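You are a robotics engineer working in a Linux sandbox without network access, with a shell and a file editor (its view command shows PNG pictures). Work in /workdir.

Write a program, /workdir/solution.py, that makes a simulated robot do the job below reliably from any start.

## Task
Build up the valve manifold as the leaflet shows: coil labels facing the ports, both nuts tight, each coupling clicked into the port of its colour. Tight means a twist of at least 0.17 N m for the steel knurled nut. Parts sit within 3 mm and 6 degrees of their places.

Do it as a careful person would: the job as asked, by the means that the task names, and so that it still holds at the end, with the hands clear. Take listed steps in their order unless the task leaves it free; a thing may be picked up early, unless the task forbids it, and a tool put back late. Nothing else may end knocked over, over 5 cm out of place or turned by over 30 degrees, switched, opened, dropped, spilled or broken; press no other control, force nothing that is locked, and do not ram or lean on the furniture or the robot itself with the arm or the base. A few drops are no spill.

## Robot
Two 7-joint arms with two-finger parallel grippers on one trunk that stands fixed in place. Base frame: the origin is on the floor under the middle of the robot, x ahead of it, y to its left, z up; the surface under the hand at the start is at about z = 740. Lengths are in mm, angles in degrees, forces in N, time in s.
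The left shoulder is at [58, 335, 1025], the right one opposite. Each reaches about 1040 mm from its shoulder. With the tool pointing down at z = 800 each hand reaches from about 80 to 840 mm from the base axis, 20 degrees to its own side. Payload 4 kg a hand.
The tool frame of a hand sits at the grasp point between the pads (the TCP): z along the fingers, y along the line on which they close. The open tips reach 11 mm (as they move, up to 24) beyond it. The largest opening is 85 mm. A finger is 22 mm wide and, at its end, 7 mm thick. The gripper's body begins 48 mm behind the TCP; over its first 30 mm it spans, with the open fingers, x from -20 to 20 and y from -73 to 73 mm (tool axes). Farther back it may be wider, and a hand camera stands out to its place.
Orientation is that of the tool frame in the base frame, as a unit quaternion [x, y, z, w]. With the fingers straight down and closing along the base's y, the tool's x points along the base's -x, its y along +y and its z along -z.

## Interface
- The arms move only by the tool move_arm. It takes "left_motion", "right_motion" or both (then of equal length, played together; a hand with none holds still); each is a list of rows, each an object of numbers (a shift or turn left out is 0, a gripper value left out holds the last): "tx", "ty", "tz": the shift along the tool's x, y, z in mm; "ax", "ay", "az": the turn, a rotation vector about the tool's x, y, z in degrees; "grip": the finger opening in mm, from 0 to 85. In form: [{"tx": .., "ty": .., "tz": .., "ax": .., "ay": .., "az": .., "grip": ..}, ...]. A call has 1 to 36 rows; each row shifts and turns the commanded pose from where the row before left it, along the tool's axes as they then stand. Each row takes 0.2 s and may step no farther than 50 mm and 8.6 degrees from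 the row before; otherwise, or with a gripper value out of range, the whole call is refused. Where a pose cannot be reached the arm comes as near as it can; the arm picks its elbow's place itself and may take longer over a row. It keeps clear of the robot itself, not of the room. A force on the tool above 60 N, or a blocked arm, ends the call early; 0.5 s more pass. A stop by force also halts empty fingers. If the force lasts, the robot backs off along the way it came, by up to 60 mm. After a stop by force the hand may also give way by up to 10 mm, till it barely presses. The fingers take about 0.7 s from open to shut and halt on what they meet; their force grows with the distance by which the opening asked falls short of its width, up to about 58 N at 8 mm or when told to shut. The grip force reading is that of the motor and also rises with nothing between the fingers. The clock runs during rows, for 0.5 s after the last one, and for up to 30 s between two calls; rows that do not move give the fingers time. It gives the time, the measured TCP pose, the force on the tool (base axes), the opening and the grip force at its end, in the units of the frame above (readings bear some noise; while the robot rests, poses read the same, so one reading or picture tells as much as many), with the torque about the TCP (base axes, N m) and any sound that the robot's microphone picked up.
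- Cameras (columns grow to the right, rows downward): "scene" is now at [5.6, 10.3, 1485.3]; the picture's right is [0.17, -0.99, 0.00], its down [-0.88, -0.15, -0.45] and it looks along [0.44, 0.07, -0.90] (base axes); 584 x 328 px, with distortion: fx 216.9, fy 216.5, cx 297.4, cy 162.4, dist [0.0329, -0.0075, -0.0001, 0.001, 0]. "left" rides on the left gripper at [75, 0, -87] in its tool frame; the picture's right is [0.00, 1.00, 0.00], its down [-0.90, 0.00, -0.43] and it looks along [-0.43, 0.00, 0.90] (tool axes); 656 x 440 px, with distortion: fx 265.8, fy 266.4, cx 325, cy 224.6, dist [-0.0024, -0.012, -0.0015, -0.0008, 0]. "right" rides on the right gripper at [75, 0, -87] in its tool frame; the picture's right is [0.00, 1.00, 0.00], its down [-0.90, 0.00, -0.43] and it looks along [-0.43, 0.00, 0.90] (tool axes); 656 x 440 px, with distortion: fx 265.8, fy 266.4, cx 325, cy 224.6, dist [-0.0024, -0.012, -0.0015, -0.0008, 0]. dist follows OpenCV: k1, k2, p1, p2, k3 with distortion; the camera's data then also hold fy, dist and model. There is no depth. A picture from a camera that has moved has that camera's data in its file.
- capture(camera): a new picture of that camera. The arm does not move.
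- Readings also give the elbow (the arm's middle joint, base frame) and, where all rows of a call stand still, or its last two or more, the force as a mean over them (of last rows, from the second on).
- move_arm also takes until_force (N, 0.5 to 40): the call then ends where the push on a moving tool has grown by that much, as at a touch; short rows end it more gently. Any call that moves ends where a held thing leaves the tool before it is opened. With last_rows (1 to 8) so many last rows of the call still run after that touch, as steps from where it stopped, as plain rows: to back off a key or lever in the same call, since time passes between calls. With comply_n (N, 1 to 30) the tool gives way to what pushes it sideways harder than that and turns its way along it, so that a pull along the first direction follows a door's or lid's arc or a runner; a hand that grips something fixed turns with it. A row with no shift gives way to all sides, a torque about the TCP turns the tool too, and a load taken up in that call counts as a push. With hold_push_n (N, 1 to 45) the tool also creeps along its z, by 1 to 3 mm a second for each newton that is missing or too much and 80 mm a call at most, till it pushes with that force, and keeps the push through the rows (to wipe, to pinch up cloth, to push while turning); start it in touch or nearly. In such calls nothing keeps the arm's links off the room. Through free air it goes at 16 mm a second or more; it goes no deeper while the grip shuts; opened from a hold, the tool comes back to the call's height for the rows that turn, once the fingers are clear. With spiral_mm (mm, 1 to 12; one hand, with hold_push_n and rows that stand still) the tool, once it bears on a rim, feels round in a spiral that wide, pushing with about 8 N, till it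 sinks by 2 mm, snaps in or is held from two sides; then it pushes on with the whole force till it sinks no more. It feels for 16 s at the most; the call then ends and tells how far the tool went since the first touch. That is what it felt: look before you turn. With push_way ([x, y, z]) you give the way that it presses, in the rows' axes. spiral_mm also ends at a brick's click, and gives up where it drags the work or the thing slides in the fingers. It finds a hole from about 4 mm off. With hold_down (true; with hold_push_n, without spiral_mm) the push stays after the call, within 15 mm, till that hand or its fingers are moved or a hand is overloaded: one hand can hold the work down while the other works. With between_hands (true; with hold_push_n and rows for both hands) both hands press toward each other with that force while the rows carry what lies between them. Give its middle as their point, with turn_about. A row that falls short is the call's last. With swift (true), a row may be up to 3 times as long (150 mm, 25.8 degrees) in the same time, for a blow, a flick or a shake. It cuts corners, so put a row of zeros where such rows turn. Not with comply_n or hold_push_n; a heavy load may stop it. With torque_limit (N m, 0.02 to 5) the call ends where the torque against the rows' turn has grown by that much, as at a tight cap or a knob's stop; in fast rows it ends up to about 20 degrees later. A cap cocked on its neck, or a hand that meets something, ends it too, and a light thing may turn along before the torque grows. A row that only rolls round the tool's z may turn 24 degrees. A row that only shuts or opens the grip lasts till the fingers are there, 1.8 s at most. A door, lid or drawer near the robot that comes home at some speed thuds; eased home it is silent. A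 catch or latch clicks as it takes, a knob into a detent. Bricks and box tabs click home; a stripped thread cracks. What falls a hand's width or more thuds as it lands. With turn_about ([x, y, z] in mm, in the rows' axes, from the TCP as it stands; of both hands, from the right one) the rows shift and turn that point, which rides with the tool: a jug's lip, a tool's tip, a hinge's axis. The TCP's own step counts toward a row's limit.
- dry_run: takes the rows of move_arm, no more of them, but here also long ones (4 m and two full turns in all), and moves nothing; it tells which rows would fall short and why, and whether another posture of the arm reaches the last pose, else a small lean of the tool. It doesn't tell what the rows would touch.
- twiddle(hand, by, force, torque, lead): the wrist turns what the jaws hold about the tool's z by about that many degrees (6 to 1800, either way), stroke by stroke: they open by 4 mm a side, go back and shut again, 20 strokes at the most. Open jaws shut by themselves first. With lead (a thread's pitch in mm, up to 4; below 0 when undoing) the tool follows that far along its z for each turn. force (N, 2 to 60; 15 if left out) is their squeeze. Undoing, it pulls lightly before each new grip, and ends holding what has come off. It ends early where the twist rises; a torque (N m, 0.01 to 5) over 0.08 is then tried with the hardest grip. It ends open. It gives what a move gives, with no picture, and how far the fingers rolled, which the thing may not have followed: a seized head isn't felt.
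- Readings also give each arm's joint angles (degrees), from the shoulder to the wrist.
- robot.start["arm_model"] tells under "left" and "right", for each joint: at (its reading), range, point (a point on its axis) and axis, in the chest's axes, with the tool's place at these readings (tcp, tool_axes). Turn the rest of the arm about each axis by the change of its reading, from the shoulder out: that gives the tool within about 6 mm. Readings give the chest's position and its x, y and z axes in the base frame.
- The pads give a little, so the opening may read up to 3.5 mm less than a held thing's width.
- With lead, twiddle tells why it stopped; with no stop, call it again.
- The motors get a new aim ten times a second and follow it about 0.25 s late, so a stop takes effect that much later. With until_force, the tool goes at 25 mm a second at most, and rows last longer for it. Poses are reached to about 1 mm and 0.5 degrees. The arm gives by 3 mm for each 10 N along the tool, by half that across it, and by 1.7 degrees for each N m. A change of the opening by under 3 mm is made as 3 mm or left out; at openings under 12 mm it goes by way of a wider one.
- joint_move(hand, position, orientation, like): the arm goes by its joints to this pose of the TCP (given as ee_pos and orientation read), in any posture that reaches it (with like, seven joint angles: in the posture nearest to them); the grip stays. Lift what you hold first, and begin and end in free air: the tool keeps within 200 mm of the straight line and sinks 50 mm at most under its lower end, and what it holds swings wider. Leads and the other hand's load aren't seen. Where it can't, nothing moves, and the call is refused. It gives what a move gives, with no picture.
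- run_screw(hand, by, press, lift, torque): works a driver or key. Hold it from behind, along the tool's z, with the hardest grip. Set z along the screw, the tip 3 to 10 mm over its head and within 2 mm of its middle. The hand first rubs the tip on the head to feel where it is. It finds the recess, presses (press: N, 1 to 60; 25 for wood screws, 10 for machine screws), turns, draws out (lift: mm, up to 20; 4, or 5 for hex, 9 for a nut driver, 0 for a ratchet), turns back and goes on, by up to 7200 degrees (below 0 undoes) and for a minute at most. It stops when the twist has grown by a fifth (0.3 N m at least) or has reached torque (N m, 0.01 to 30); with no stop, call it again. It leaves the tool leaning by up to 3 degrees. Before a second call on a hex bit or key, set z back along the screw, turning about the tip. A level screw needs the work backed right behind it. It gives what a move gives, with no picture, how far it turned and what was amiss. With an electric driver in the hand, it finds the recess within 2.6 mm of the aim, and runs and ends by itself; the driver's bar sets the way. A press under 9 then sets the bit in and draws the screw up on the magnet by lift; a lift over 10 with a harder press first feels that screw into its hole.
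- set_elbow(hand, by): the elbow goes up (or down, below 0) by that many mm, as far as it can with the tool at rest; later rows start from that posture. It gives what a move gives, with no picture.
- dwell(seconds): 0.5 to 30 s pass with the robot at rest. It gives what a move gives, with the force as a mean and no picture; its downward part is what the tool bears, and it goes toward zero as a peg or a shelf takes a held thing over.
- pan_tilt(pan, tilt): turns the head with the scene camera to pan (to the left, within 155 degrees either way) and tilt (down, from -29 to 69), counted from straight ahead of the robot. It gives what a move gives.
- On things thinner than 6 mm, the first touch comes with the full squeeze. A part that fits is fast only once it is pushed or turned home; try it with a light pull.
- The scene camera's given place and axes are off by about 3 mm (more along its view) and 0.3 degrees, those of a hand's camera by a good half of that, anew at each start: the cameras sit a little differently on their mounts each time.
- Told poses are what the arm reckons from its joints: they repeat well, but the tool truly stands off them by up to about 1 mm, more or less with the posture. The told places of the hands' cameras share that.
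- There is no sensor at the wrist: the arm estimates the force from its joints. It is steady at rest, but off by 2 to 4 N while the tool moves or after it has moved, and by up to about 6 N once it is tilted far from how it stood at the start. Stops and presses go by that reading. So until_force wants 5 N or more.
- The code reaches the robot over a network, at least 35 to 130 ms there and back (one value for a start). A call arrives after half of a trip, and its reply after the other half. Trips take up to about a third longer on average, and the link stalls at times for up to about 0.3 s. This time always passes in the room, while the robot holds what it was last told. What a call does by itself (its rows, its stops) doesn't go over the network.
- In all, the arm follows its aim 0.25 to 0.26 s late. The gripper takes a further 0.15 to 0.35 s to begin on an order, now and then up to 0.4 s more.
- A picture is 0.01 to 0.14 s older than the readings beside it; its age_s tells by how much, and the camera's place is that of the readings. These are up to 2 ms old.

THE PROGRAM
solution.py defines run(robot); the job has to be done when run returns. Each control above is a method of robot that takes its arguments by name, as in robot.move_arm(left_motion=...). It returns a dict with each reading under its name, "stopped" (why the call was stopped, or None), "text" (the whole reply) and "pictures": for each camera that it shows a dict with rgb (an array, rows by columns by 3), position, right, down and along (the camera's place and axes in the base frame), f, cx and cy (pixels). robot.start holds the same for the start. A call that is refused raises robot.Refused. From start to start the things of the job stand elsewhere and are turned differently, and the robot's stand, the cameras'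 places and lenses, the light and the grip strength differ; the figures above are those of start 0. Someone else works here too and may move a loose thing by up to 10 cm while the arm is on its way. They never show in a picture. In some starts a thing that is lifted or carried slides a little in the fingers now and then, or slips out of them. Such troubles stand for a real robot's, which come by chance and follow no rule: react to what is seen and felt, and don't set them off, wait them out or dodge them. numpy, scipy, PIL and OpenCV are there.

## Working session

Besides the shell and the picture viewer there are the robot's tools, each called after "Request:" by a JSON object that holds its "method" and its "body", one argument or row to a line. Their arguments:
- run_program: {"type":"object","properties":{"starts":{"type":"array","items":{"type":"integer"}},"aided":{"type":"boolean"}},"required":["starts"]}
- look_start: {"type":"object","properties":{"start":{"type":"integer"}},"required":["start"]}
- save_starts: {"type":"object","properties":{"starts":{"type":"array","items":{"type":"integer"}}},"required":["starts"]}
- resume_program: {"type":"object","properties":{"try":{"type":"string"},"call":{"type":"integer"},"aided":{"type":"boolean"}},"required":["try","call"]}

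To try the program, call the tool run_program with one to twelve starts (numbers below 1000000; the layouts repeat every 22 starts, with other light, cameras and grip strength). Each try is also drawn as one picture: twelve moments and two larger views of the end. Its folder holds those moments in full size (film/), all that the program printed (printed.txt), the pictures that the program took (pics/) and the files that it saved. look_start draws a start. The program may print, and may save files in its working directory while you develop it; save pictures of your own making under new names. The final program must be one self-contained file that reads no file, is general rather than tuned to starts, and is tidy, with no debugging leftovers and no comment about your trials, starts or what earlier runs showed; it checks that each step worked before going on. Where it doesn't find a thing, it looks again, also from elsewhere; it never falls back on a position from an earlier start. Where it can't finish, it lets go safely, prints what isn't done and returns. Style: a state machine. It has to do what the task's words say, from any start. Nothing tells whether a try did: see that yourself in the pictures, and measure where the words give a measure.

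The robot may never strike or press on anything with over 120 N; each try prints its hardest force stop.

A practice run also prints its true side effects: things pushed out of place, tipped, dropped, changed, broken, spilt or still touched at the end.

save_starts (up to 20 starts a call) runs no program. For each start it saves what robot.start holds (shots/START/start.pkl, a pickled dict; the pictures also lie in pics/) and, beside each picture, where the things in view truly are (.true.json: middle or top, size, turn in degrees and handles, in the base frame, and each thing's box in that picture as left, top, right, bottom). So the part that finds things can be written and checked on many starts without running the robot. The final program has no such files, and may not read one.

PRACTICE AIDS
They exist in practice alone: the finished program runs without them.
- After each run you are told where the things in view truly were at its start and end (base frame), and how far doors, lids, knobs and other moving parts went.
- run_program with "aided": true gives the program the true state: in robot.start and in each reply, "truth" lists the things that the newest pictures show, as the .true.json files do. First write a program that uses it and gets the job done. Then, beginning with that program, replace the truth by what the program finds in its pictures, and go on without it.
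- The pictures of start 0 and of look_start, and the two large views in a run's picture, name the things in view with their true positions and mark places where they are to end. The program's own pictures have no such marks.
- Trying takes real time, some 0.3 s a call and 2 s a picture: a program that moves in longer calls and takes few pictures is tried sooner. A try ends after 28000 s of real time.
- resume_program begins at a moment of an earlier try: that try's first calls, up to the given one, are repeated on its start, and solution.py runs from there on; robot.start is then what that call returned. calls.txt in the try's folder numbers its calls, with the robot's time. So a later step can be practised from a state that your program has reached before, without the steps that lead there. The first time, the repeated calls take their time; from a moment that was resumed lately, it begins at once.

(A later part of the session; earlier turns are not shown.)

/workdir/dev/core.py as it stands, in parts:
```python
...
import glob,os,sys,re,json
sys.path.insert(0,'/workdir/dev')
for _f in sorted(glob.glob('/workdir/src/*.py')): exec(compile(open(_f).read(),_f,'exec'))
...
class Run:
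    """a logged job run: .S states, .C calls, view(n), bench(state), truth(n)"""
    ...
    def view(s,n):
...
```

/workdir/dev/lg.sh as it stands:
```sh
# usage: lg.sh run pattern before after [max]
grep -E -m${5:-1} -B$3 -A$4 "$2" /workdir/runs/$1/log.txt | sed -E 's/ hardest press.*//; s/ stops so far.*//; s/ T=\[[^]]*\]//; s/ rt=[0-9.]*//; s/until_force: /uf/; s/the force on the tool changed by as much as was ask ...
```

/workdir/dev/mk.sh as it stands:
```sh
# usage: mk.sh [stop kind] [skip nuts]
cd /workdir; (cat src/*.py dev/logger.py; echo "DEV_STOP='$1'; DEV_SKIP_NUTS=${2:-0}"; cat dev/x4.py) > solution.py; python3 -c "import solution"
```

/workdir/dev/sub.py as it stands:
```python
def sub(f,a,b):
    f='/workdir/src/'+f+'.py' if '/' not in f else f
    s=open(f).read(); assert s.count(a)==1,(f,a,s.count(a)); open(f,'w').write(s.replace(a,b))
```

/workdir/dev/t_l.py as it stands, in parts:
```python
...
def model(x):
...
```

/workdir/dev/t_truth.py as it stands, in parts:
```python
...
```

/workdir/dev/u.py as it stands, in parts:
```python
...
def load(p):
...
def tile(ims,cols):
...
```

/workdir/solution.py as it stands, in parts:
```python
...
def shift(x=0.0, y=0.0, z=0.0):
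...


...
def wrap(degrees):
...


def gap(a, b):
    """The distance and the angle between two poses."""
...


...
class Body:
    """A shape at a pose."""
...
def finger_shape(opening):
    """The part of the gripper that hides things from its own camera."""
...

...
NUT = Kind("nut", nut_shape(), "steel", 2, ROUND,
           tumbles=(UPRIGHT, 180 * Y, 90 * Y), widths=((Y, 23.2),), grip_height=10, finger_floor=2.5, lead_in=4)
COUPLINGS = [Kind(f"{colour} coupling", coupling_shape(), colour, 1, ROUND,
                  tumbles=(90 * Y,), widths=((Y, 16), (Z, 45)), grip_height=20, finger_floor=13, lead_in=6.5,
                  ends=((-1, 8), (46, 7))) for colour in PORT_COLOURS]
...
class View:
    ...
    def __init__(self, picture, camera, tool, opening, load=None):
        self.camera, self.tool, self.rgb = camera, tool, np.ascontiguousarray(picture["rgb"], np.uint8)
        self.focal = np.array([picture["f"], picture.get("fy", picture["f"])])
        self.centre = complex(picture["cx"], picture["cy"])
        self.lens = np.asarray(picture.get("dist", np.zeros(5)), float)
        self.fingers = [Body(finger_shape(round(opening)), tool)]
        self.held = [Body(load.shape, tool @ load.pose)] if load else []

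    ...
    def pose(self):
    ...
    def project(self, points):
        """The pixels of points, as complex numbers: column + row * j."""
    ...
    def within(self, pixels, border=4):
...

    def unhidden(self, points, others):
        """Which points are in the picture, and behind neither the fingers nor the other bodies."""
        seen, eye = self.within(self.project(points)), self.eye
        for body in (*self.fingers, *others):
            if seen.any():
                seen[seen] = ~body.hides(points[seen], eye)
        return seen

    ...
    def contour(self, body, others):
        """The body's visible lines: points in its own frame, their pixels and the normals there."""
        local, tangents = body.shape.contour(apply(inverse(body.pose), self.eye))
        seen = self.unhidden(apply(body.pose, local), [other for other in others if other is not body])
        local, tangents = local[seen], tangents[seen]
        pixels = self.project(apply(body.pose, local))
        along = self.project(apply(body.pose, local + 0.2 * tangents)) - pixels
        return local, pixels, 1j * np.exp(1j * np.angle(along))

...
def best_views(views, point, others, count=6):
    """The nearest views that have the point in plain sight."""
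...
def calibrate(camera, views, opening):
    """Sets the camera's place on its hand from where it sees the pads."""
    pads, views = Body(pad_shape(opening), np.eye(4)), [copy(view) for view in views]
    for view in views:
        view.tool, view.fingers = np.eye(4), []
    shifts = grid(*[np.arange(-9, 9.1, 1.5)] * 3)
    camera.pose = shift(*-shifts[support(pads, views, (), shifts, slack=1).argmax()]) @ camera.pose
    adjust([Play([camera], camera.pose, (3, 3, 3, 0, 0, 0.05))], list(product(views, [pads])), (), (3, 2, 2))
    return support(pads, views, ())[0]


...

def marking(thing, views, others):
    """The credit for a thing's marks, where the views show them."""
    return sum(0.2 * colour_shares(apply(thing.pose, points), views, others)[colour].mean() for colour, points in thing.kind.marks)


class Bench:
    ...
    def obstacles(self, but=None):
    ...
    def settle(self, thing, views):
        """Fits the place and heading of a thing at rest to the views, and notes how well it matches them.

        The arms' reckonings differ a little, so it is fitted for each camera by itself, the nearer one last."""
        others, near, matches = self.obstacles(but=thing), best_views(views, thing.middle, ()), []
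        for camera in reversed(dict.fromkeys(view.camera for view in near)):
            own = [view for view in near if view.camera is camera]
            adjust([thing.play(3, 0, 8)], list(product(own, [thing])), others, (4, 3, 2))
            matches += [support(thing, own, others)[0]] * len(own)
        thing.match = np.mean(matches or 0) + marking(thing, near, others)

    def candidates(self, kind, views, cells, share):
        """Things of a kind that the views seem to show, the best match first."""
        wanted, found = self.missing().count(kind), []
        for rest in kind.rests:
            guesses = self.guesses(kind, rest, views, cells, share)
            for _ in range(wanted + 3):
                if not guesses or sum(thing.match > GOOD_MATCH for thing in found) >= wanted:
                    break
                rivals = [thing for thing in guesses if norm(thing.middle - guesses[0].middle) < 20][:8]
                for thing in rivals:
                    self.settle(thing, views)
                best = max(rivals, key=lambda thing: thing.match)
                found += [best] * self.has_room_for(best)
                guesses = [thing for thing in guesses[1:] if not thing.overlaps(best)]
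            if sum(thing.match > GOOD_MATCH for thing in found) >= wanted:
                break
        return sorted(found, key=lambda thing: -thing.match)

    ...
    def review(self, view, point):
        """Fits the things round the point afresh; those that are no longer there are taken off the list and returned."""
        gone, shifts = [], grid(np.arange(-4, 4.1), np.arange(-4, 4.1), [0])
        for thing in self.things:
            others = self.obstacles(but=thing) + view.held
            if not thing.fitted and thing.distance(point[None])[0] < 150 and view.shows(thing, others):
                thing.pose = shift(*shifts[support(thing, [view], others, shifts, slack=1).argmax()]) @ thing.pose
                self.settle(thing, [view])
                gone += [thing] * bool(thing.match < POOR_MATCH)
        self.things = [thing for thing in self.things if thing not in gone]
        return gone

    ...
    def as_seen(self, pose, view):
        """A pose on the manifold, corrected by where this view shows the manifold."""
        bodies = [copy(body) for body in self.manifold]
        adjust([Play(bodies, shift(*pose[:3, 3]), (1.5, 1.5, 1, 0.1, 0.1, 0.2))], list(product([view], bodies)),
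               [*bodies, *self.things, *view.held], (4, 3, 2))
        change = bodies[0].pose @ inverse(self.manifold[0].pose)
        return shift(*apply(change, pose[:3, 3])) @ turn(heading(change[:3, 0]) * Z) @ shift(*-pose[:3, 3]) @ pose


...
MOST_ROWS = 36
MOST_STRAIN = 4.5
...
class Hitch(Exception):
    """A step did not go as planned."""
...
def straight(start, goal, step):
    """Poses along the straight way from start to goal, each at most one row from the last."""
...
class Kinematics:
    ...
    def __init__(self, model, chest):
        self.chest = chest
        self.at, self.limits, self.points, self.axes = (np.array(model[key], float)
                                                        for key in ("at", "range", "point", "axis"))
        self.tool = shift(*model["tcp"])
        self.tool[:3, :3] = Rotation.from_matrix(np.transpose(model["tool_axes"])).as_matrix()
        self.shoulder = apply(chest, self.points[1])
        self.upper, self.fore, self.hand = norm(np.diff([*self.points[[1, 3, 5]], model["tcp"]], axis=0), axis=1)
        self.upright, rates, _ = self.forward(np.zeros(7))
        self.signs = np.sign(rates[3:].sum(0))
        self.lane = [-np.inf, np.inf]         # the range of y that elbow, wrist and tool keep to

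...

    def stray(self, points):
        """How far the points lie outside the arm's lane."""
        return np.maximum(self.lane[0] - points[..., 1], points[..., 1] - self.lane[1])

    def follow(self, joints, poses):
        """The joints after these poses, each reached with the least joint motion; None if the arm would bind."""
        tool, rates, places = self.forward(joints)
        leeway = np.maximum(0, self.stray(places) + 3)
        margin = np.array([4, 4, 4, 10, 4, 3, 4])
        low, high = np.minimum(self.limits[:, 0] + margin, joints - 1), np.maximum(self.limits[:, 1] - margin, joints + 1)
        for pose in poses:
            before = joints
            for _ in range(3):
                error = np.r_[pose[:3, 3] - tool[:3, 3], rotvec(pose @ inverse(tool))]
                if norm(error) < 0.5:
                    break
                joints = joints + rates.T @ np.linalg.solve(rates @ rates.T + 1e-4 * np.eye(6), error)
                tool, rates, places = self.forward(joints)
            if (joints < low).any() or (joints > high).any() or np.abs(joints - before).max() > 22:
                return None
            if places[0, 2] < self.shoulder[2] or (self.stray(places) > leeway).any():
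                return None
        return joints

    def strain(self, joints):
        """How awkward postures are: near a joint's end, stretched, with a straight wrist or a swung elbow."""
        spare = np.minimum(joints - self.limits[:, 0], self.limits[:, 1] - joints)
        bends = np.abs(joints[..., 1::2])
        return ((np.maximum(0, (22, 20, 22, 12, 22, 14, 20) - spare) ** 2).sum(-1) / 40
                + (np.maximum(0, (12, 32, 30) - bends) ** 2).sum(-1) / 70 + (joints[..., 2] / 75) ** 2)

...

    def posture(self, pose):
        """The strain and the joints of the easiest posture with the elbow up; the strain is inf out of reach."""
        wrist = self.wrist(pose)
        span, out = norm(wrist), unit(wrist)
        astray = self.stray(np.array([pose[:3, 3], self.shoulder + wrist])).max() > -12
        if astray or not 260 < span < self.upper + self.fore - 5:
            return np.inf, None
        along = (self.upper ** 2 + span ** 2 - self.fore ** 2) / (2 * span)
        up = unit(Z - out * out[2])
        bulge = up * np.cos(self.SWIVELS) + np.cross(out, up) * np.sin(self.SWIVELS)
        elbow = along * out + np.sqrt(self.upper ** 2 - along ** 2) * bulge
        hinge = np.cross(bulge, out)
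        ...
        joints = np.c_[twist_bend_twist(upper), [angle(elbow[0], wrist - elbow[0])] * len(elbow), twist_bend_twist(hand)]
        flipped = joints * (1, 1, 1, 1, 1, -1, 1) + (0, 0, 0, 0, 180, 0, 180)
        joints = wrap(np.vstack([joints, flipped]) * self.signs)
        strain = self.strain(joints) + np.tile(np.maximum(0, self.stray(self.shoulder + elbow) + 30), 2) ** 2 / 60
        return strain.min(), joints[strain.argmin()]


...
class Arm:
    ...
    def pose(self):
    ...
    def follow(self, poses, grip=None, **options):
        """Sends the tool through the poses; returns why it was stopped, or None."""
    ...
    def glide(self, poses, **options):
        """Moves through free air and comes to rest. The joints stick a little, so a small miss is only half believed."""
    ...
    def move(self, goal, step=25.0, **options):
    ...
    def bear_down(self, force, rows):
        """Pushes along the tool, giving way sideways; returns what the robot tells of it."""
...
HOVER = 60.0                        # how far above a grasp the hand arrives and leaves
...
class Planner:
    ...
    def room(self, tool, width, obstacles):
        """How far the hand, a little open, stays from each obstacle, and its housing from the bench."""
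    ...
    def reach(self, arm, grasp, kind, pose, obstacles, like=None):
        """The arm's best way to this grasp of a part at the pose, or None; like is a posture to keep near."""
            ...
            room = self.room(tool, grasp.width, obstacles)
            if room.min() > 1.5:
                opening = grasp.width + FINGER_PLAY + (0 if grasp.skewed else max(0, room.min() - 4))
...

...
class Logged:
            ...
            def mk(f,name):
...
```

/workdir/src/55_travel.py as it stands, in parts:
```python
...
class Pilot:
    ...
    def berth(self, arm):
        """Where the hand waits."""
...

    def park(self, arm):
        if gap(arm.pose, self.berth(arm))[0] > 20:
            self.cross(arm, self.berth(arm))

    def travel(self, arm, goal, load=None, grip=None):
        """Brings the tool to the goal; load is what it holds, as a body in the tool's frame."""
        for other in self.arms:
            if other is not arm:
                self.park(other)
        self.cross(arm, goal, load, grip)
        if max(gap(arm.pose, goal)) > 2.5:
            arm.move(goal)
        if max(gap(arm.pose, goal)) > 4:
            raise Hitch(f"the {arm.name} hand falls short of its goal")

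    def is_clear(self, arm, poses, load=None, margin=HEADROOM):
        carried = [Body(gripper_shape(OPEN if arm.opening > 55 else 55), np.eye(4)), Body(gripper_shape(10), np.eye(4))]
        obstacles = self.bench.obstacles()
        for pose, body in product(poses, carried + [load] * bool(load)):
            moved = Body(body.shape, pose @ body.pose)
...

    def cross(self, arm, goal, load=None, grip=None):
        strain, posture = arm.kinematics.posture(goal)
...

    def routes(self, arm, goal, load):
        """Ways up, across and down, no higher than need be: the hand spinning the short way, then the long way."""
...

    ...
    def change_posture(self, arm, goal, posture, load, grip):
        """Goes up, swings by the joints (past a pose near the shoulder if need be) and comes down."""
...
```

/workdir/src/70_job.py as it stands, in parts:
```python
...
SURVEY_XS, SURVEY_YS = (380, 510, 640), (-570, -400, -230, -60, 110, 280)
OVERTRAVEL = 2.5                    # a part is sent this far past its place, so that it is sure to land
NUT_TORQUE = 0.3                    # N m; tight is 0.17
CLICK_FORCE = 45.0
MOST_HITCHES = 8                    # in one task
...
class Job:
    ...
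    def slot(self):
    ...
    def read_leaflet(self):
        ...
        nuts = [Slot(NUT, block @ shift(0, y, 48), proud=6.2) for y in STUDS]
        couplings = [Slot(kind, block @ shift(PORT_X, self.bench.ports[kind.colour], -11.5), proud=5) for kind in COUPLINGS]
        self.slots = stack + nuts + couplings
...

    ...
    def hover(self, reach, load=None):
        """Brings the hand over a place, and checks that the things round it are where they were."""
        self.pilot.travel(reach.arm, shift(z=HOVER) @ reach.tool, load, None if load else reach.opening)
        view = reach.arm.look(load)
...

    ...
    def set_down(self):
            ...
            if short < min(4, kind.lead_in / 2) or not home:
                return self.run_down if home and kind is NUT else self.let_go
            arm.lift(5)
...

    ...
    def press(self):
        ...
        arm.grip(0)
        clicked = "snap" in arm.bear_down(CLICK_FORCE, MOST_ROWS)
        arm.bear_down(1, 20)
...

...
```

View /workdir/view/a.png

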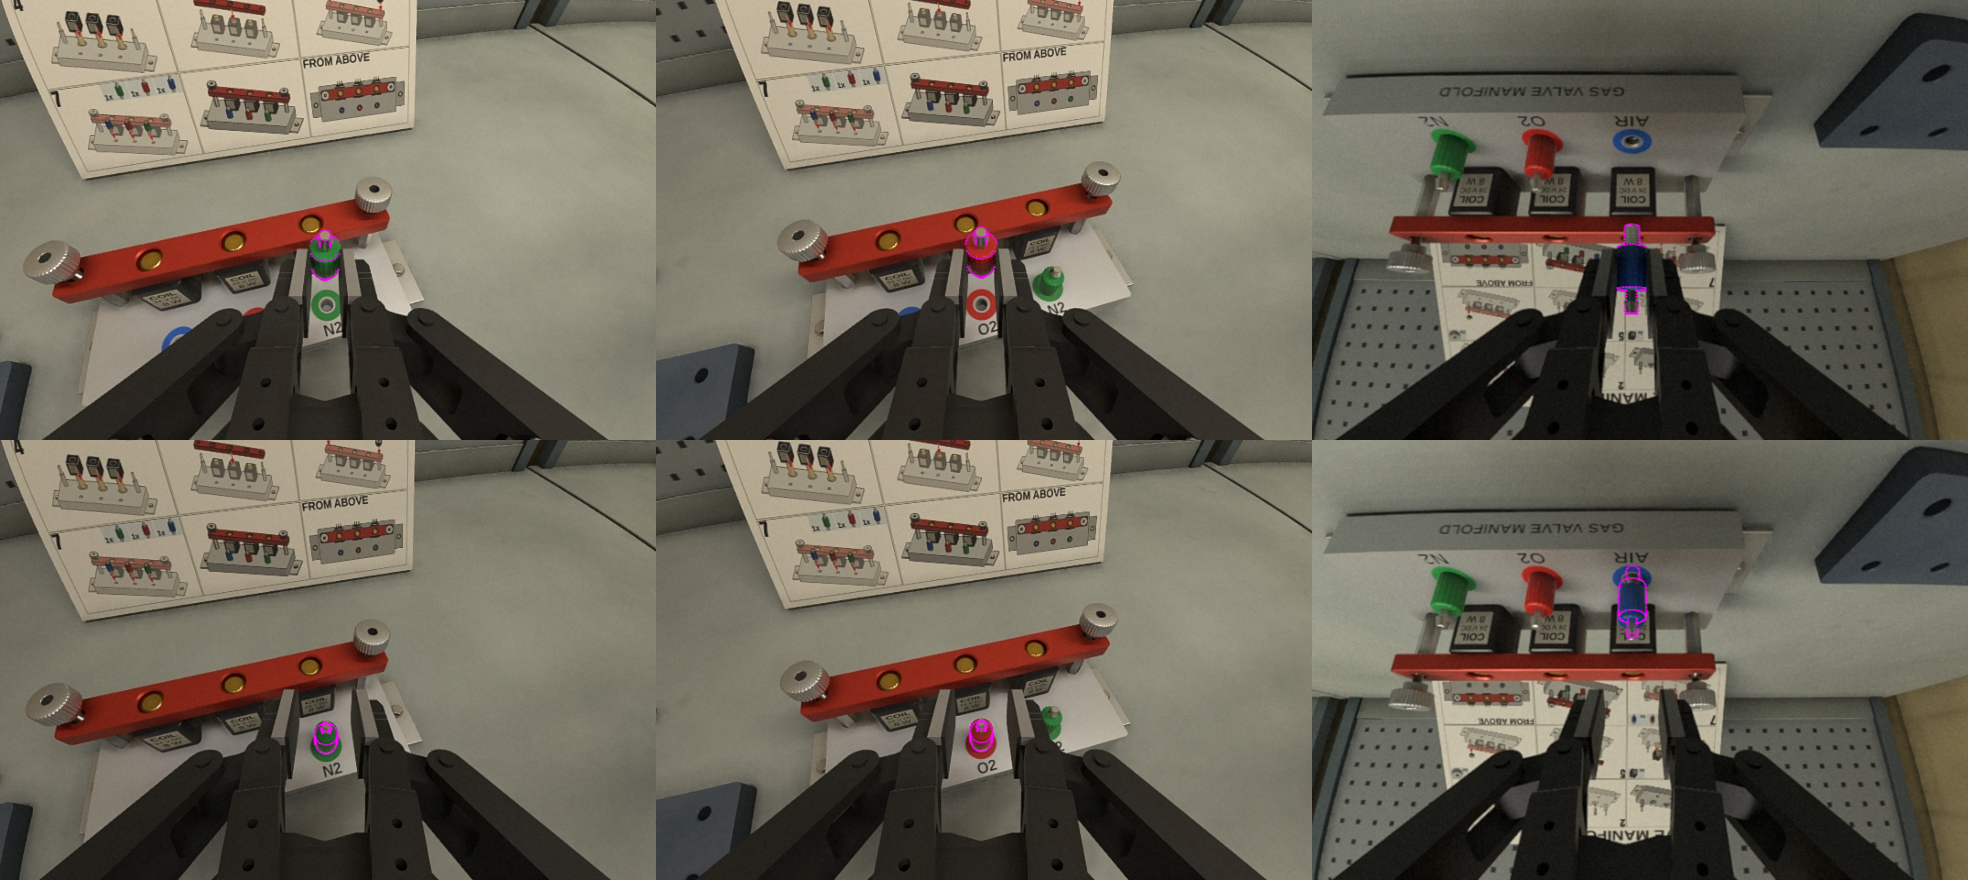

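```bash
cd /workdir && grep -n -i "coupling" runs/010_start0/printed.txt | cut -c1-220 | head -20; grep -n "until_force" runs/010_start0/printed.txt | cut -c1-250 | head
```

```text
6:   #6 t=49.9  r {5,until_force: 8} p=[572.3,-110.1,822.6] yaw=-0.1 tilt=0.2 F=[-0.1,1.1,1.5] T=[-0.16,-0.06,0.11] o=15.6 g=0.1 j=[5,52,-35,79,32,59,134] rt=0.9
9:   #9 t=52.3  r {2,until_force: 40} p=[572.7,-110.6,822.6] yaw=-0.1 tilt=0.1 F=[-1.6,-0.1,5.5] T=[-0.09,0.02,0.09] o=7.7 g=58.1 j=[5,52,-35,79,32,59,134] rt=0.9
10:   #10 t=53.3  r {2,until_force: 40} p=[572.7,-110.5,822.6] yaw=-0.1 tilt=0.1 F=[-2.4,-0.8,8.9] T=[-0.09,0.07,0.09] o=7.7 g=58.2 j=[5,52,-35,79,32,60,134] rt=1.0
11:   #11 t=54.3  r {2,until_force: 40} p=[572.8,-110.4,822.6] yaw=-0.1 tilt=0.2 F=[-3.5,-1.2,12.2] T=[-0.13,0.08,0.08] o=7.7 g=57.6 j=[5,52,-35,79,32,60,134] rt=1.0
12:   #12 t=55.2  r {2,until_force: 40} p=[572.9,-110.3,822.7] yaw=-0.1 tilt=0.4 F=[-3.2,-1.4,14.8] T=[-0.13,0.03,0.08] o=7.7 g=57.5 j=[5,51,-35,79,32,59,134] rt=0.9
13:   #13 t=56.1  r {2,until_force: 40} p=[573.1,-109.9,822.6] yaw=-0.1 tilt=0.5 F=[-3.2,-2.5,17.4] T=[-0.05,0.12,0.05] o=7.7 g=57.9 j=[5,51,-35,79,32,59,134] rt=0.9
14:   #14 t=57.1  r {2,until_force: 40} p=[573.4,-109.2,822.1] yaw=-0.1 tilt=0.5 F=[-3.8,-1.7,18.7] T=[-0.19,0.04,0.08] o=7.7 g=57.4 j=[5,52,-35,79,32,59,134] rt=0.9
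15:   #15 t=58.0  r {2,until_force: 40} p=[573.6,-108.9,822.0] yaw=-0.1 tilt=0.6 F=[-4.3,-1.1,21.4] T=[-0.2,-0.03,0.09] o=7.7 g=58.1 j=[5,51,-35,79,32,59,134] rt=0.9
16:   #16 t=59.0  r {2,until_force: 40} p=[573.7,-108.7,821.9] yaw=-0.1 tilt=0.6 F=[-5.3,-1.7,24.6] T=[-0.22,-0.01,0.08] o=7.7 g=57.7 j=[5,51,-35,79,32,59,134] rt=0.9
17:   #17 t=59.9  r {2,until_force: 40} p=[573.9,-108.8,822.1] yaw=-0.1 tilt=0.7 F=[-6.1,-2.2,27.7] T=[-0.24,0.01,0.08] o=7.7 g=57.0 j=[5,51,-35,79,32,59,134] rt=1.0
```

```bash
cd /workdir
cat > /tmp/e.py <<'E'
import sys; sys.path.insert(0,'/workdir/dev')
from sub import sub
sub('50_arm','''    def stray(self, points):
        """How far the points lie outside the arm's lane."""
        return np.maximum(self.lane[0] - points[..., 1], points[..., 1] - self.lane[1])
''','''    def stray(self, places):
        """How far elbow, wrist and tool lie outside the arm's lane. The elbow, which is hard to foresee,
        keeps further in, and off the neck."""
        stray = np.maximum(self.lane[0] - places[..., 1], places[..., 1] - self.lane[1])
        stray[..., 0] = np.maximum(stray[..., 0] + 30, 200 - norm(places[..., 0, :2], axis=-1))
        return stray
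''')
sub('50_arm','''        margin = np.array([4, 4, 4, 10, 4, 3, 4])
        low, high = np.minimum(self.limits[:, 0] + margin, joints - 1), np.maximum(self.limits[:, 1] - margin, joints + 1)
''','''        low, high = np.minimum(self.limits[:, 0] + 4, joints - 1), np.maximum(self.limits[:, 1] - 4, joints + 1)
''')
sub('50_arm','''np.abs(joints - before).max() > 22:''','''np.abs(joints - before).max() > 14:''')
sub('50_arm','''        self.tool = shift(*model["tcp"])''','''        self.limits[[3, 5], 0] = 8            # elbow and wrist stay bent
        self.tool = shift(*model["tcp"])''')
sub('50_arm','''        bends = np.abs(joints[..., 1::2])
        return ((np.maximum(0, (22, 20, 22, 12, 22, 14, 20) - spare) ** 2).sum(-1) / 40
                + (np.maximum(0, (12, 32, 30) - bends) ** 2).sum(-1) / 70 + (joints[..., 2] / 75) ** 2)''','''        return ((np.maximum(0, (22, 20, 22, 12, 22, 14, 20) - spare) ** 2).sum(-1) / 40
                + (np.maximum(0, (12, 32, 32) - joints[..., 1::2]) ** 2).sum(-1) / 70 + (joints[..., 2] / 75) ** 2)''')
sub('50_arm','''        astray = self.stray(np.array([pose[:3, 3], self.shoulder + wrist])).max() > -12
        if astray or not 260''','''        if not 260''')
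sub('50_arm','''        flipped = joints * (1, 1, 1, 1, 1, -1, 1) + (0, 0, 0, 0, 180, 0, 180)
        joints = wrap(np.vstack([joints, flipped]) * self.signs)
        strain = self.strain(joints) + np.tile(np.maximum(0, self.stray(self.shoulder + elbow) + 30), 2) ** 2 / 60
''','''        joints = wrap(joints * self.signs)
        stray = self.stray(np.stack(np.broadcast_arrays(self.shoulder + elbow, self.shoulder + wrist, pose[:3, 3]), 1))
        strain = self.strain(joints) + (np.maximum(0, stray + 28) ** 2).sum(1) / 60
''')
sub('50_arm','''    def posture(self, pose):''','''    def raised(self, joints, pose, height):
        """The joints after going straight up from a pose; None if the arm would bind."""
        return self.follow(joints, straight(pose, shift(z=height) @ pose, 20))

    def posture(self, pose):''')
s=open('/workdir/src/55_travel.py').read()
a=s.index('    def park(self'); b=s.index('    def is_clear')
s=s[:a]+'''    def park(self, arm):
        if gap(arm.pose, self.berth(arm))[0] > 20:
            self.cross(arm, self.berth(arm))

    def travel(self, arm, pose, height=0.0, load=None, grip=None):
        """Brings the tool to that height over the pose, in a posture in which it can go on down.

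        load is what it holds, as a body in the tool's frame."""
        for other in self.arms:
            if other is not arm:
                self.park(other)
        self.cross(arm, pose, height, load, grip)
        goal = shift(z=height) @ pose
        if max(gap(arm.pose, goal)) > 2.5:
            arm.move(goal)
        if max(gap(arm.pose, goal)) > 4:
            raise Hitch(f"the {arm.name} hand falls short of its goal")

'''+s[b:]
a=s.index('    def cross(self'); b=s.index('    def routes')
s=s[:a]+'''    def cross(self, arm, pose, height=0.0, load=None, grip=None):
        kinematics, goal = arm.kinematics, shift(z=height) @ pose
        strain, posture = kinematics.posture(pose)
        posture = kinematics.raised(posture, pose, height) if strain < 2 * MOST_STRAIN else None
        if posture is None:
            raise Hitch(f"the {arm.name} hand can't reach its goal")
        for route in self.routes(arm, goal, load):
            joints = kinematics.follow(arm.joints, route + straight(goal, pose, 20))
            if joints is not None and kinematics.strain(joints) < strain + 1:
                return arm.glide(route, grip=grip)
        return self.change_posture(arm, goal, posture, load, grip)

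'''+s[b:]
open('/workdir/src/55_travel.py','w').write(s)
sub('60_plan','''            if room.min() > 1.5:''','''            if room.min() > 1.5 and arm.kinematics.raised(joints, tool, HOVER) is not None:''')
# hand as occluder
sub('40_vision','''        self.fingers = [Body(finger_shape(round(opening)), tool)]
        self.held = [Body(load.shape, tool @ load.pose)] if load else []''','''        self.hand = [Body(finger_shape(round(opening)), tool)]          # and what it holds
        if load:
            self.hand.append(Body(load.shape, tool @ load.pose))''')
sub('40_vision','''    def unhidden(self, points, others):
        """Which points are in the picture, and behind neither the fingers nor the other bodies."""
        seen, eye = self.within(self.project(points)), self.eye
        for body in (*self.fingers, *others):
            if seen.any():''','''    def unhidden(self, points, others, but=None):
        """Which points are in the picture, and behind neither the hand nor the other bodies."""
        seen, eye = self.within(self.project(points)), self.eye
        for body in (*self.hand, *others):
            if body is not but and seen.any():''')
sub('40_vision','[other for other in others if other is not body])','others, but=body)')
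sub('45_bench','view.tool, view.fingers =','view.tool, view.hand =')
sub('45_bench',' + view.held','')
sub('45_bench','[*bodies, *self.things, *view.held]','bodies + self.things')
sub('45_bench','''        others, near, matches = self.obstacles(but=thing), best_views(views, thing.middle, ()), []
        for camera in reversed(dict.fromkeys(view.camera for view in near)):
            own = [view for view in near if view.camera is camera]''','''        others, matches = self.obstacles(but=thing), []
        for camera in reversed(dict.fromkeys(view.camera for view in views)):
            own = [view for view in views if view.camera is camera]''')
sub('45_bench','marking(thing, near, others)','marking(thing, views, others)')
sub('45_bench','so it is fitted for each camera by itself, the nearer one last.','so it is fitted for each camera by itself, that of the first view last.')
sub('45_bench','''                    self.settle(thing, views)''','''                    self.settle(thing, best_views(views, thing.middle, ()))''')
sub('30_parts','lead_in=6.5','lead_in=3.5')
sub('70_job','proud=5)','proud=8)')
sub('70_job','self.pilot.travel(reach.arm, shift(z=HOVER) @ reach.tool, load,','self.pilot.travel(reach.arm, reach.tool, HOVER, load,')
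sub('70_job','OVERTRAVEL = 2.5 ','OVERTRAVEL = 7.0 ')
sub('70_job','''                return self.run_down if home and kind is NUT else self.let_go''','''                if home and kind in COUPLINGS:
                    self.slot.proud += short
                return self.run_down if home and kind is NUT else self.let_go''')
sub('70_job','CLICK_FORCE = 45.0','CLICK_FORCES = (20, 28, 36, 45, 45)    # N, tried in turn')
sub('70_job','''clicked = "snap" in arm.bear_down(CLICK_FORCE, MOST_ROWS)''','''clicked = any("snap" in arm.bear_down(force, 20) for force in CLICK_FORCES)''')
E
python3 /tmp/e.py; (python3 dev/t_plan.py "[0,2,3,5,7,9]" > /tmp/a.txt 2>&1 & python3 dev/t_plan.py "[10,11,12,18,20,21]" > /tmp/b.txt 2>&1; wait); cat /tmp/a.txt /tmp/b.txt | grep -v holder | sed -E 's/ [a-z]+>?:[lr]\([0-2]\.[0-9],[0-5]\.[0-9]\)//g'
```

```text
0 27 cor:l15/15(0.5,2.1) coi:r15/15(0.5,2.4) coi:r15/15(0.5,4.6) cla:r15/15(1.2,4.7) gre:l30/60(1.7,7.0) red:l30/60(4.0,6.9) blu:l45/45(3.0,4.6)
2 25 plu:l15/15(0.4,5.9) plu:r15/15(1.4,5.8) cor:r15/15(0.6,2.0) cor:r15/15(0.5,2.0) red>:r15/15(1.9,0.4) cor:l30/30(1.4,3.3) coi:r15/15(0.6,2.2) coi:r15/15(0.5,4.5) blu>:l(8.6,4.1) nut:r(3.5,0.9) gre:l45/45(3.0,4.5) red:r45/45(3.6,4.6) blu:l45/45(3.6,4.7)
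3 34 plu:l15/15(4.7,5.8) cor:r15/15(0.4,2.0) coi:r15/15(0.5,2.3) coi:r15/15(0.5,4.3) cla:l30/30(4.1,5.2) gre:l45/45(3.4,4.7) red>:r15/0(3.9,2.4) red:l45/45(3.0,4.5) blu:l30/60(1.6,6.9)
5 21 plu:l15/15(0.5,5.6) plu:l15/15(0.5,6.2) coi:l15/15(0.5,2.2) coi:r15/15(0.6,4.6) cla:r30/30(3.3,5.3) nut>:r15/15(0.5,0.5) gre:l45/45(3.5,4.6) red>:l15/0(2.5,2.2) red:l45/45(3.0,4.5) blu:l45/45(3.0,4.6)
7 25 plu:l30/30(1.4,6.9) cor:r15/15(2.2,2.0) cla>:r(3.1,0.8) coi:r15/15(0.8,2.4) coi:r15/15(1.3,5.1) gre:l45/45(2.9,4.4) red:l45/45(2.9,4.4) blu:l30/60(2.0,6.8)
9 26 plu:r15/15(0.5,5.7) cor:l15/15(0.4,2.5) cor:r(3.9,1.7) blu>:r0/15(2.2,2.5) coi:r15/15(0.5,2.3) coi:r15/15(0.7,4.4) cla:l30/30(2.2,5.2) nut>:r15/15(0.5,0.5) gre:r45/45(4.4,4.9) red:l45/45(3.0,4.6) blu:l30/60(1.7,6.9)
10 35 plu:r15/15(0.6,5.6) plu:l15/15(0.5,5.7) plu:r15/15(0.6,5.7) coi:r15/15(0.6,2.3) coi:r15/15(0.6,4.7) gre>:r(8.0,4.1) gre:l45/45(2.9,4.6) red>:r15/0(3.0,2.2) red:l45/45(2.9,4.6) blu:r45/45(3.1,4.7)
11 25 plu:r15/15(0.6,5.6) plu:l30/60(1.5,10.7) cor:r15/15(0.6,1.9) cor:l15/15(0.4,1.9) cor:l15/15(0.5,2.7) coi:r15/15(0.5,2.4) coi:r15/15(0.7,4.5) nut>:r15/15(0.6,0.5) gre:l30/60(1.5,6.9) red:l30/60(1.5,6.9) blu:l30/60(2.2,6.9)
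12 29 plu:r15/15(0.6,5.6) plu:r15/15(0.5,5.7) cor:r15/15(0.6,1.9) cor:l30/30(1.4,5.1) coi:r15/15(0.5,2.4) coi:r15/15(0.8,4.5) gre>:l3(3.4,2.3) gre:l45/45(2.9,4.4) red>:l15/15(0.6,0.6) red:l45/45(2.9,4.5) blu>:r30/30(1.5,1.5) blu:l45/45(3.1,4.6)
18 27 plu:l45/45(2.9,8.0) coi:l15/15(0.5,2.4) coi:r15/15(0.6,6.6) cla:l45/45(4.5,6.9) nut>:r15/15(0.6,0.5) gre>:l15/15(0.5,0.4) gre:l45/45(3.4,4.7) red:l45/45(4.5,4.6) blu:l30/60(1.6,6.8)
20 26 plu:r15/15(0.5,5.7) plu:l30/30(1.4,7.0) cor:r15/15(0.5,2.0) cor:l45/45(4.1,4.5) coi:r15/15(0.6,2.4) coi>:r45/45(5.2,3.1) coi:r15/15(0.6,4.5) gre:r45/45(3.6,4.6) red:r45/45(5.8,4.6) blu>:l30/30(1.7,1.4) blu:l45/45(3.0,4.5)
21 23 cor:r30/30(1.6,3.6) nut>:r(3.4,0.1) coi:r15/15(0.6,2.3) coi:r15/15(0.7,4.7) cla>S:r12/12(6.1,3.9) gre:l45/45(3.2,4.6) red:l30/60(4.9,6.7) blu>:l30/30(4.3,1.4) blu:l45/45(3.4,4.7)
```

```bash
cd /workdir && bash dev/mk.sh none 1 && rm -rf runs/00[4-9]_* runs/002_* runs/011_* && df -h . | tail -1
```

```text
/dev/vda        252G  1.8G   80G   3% /
```

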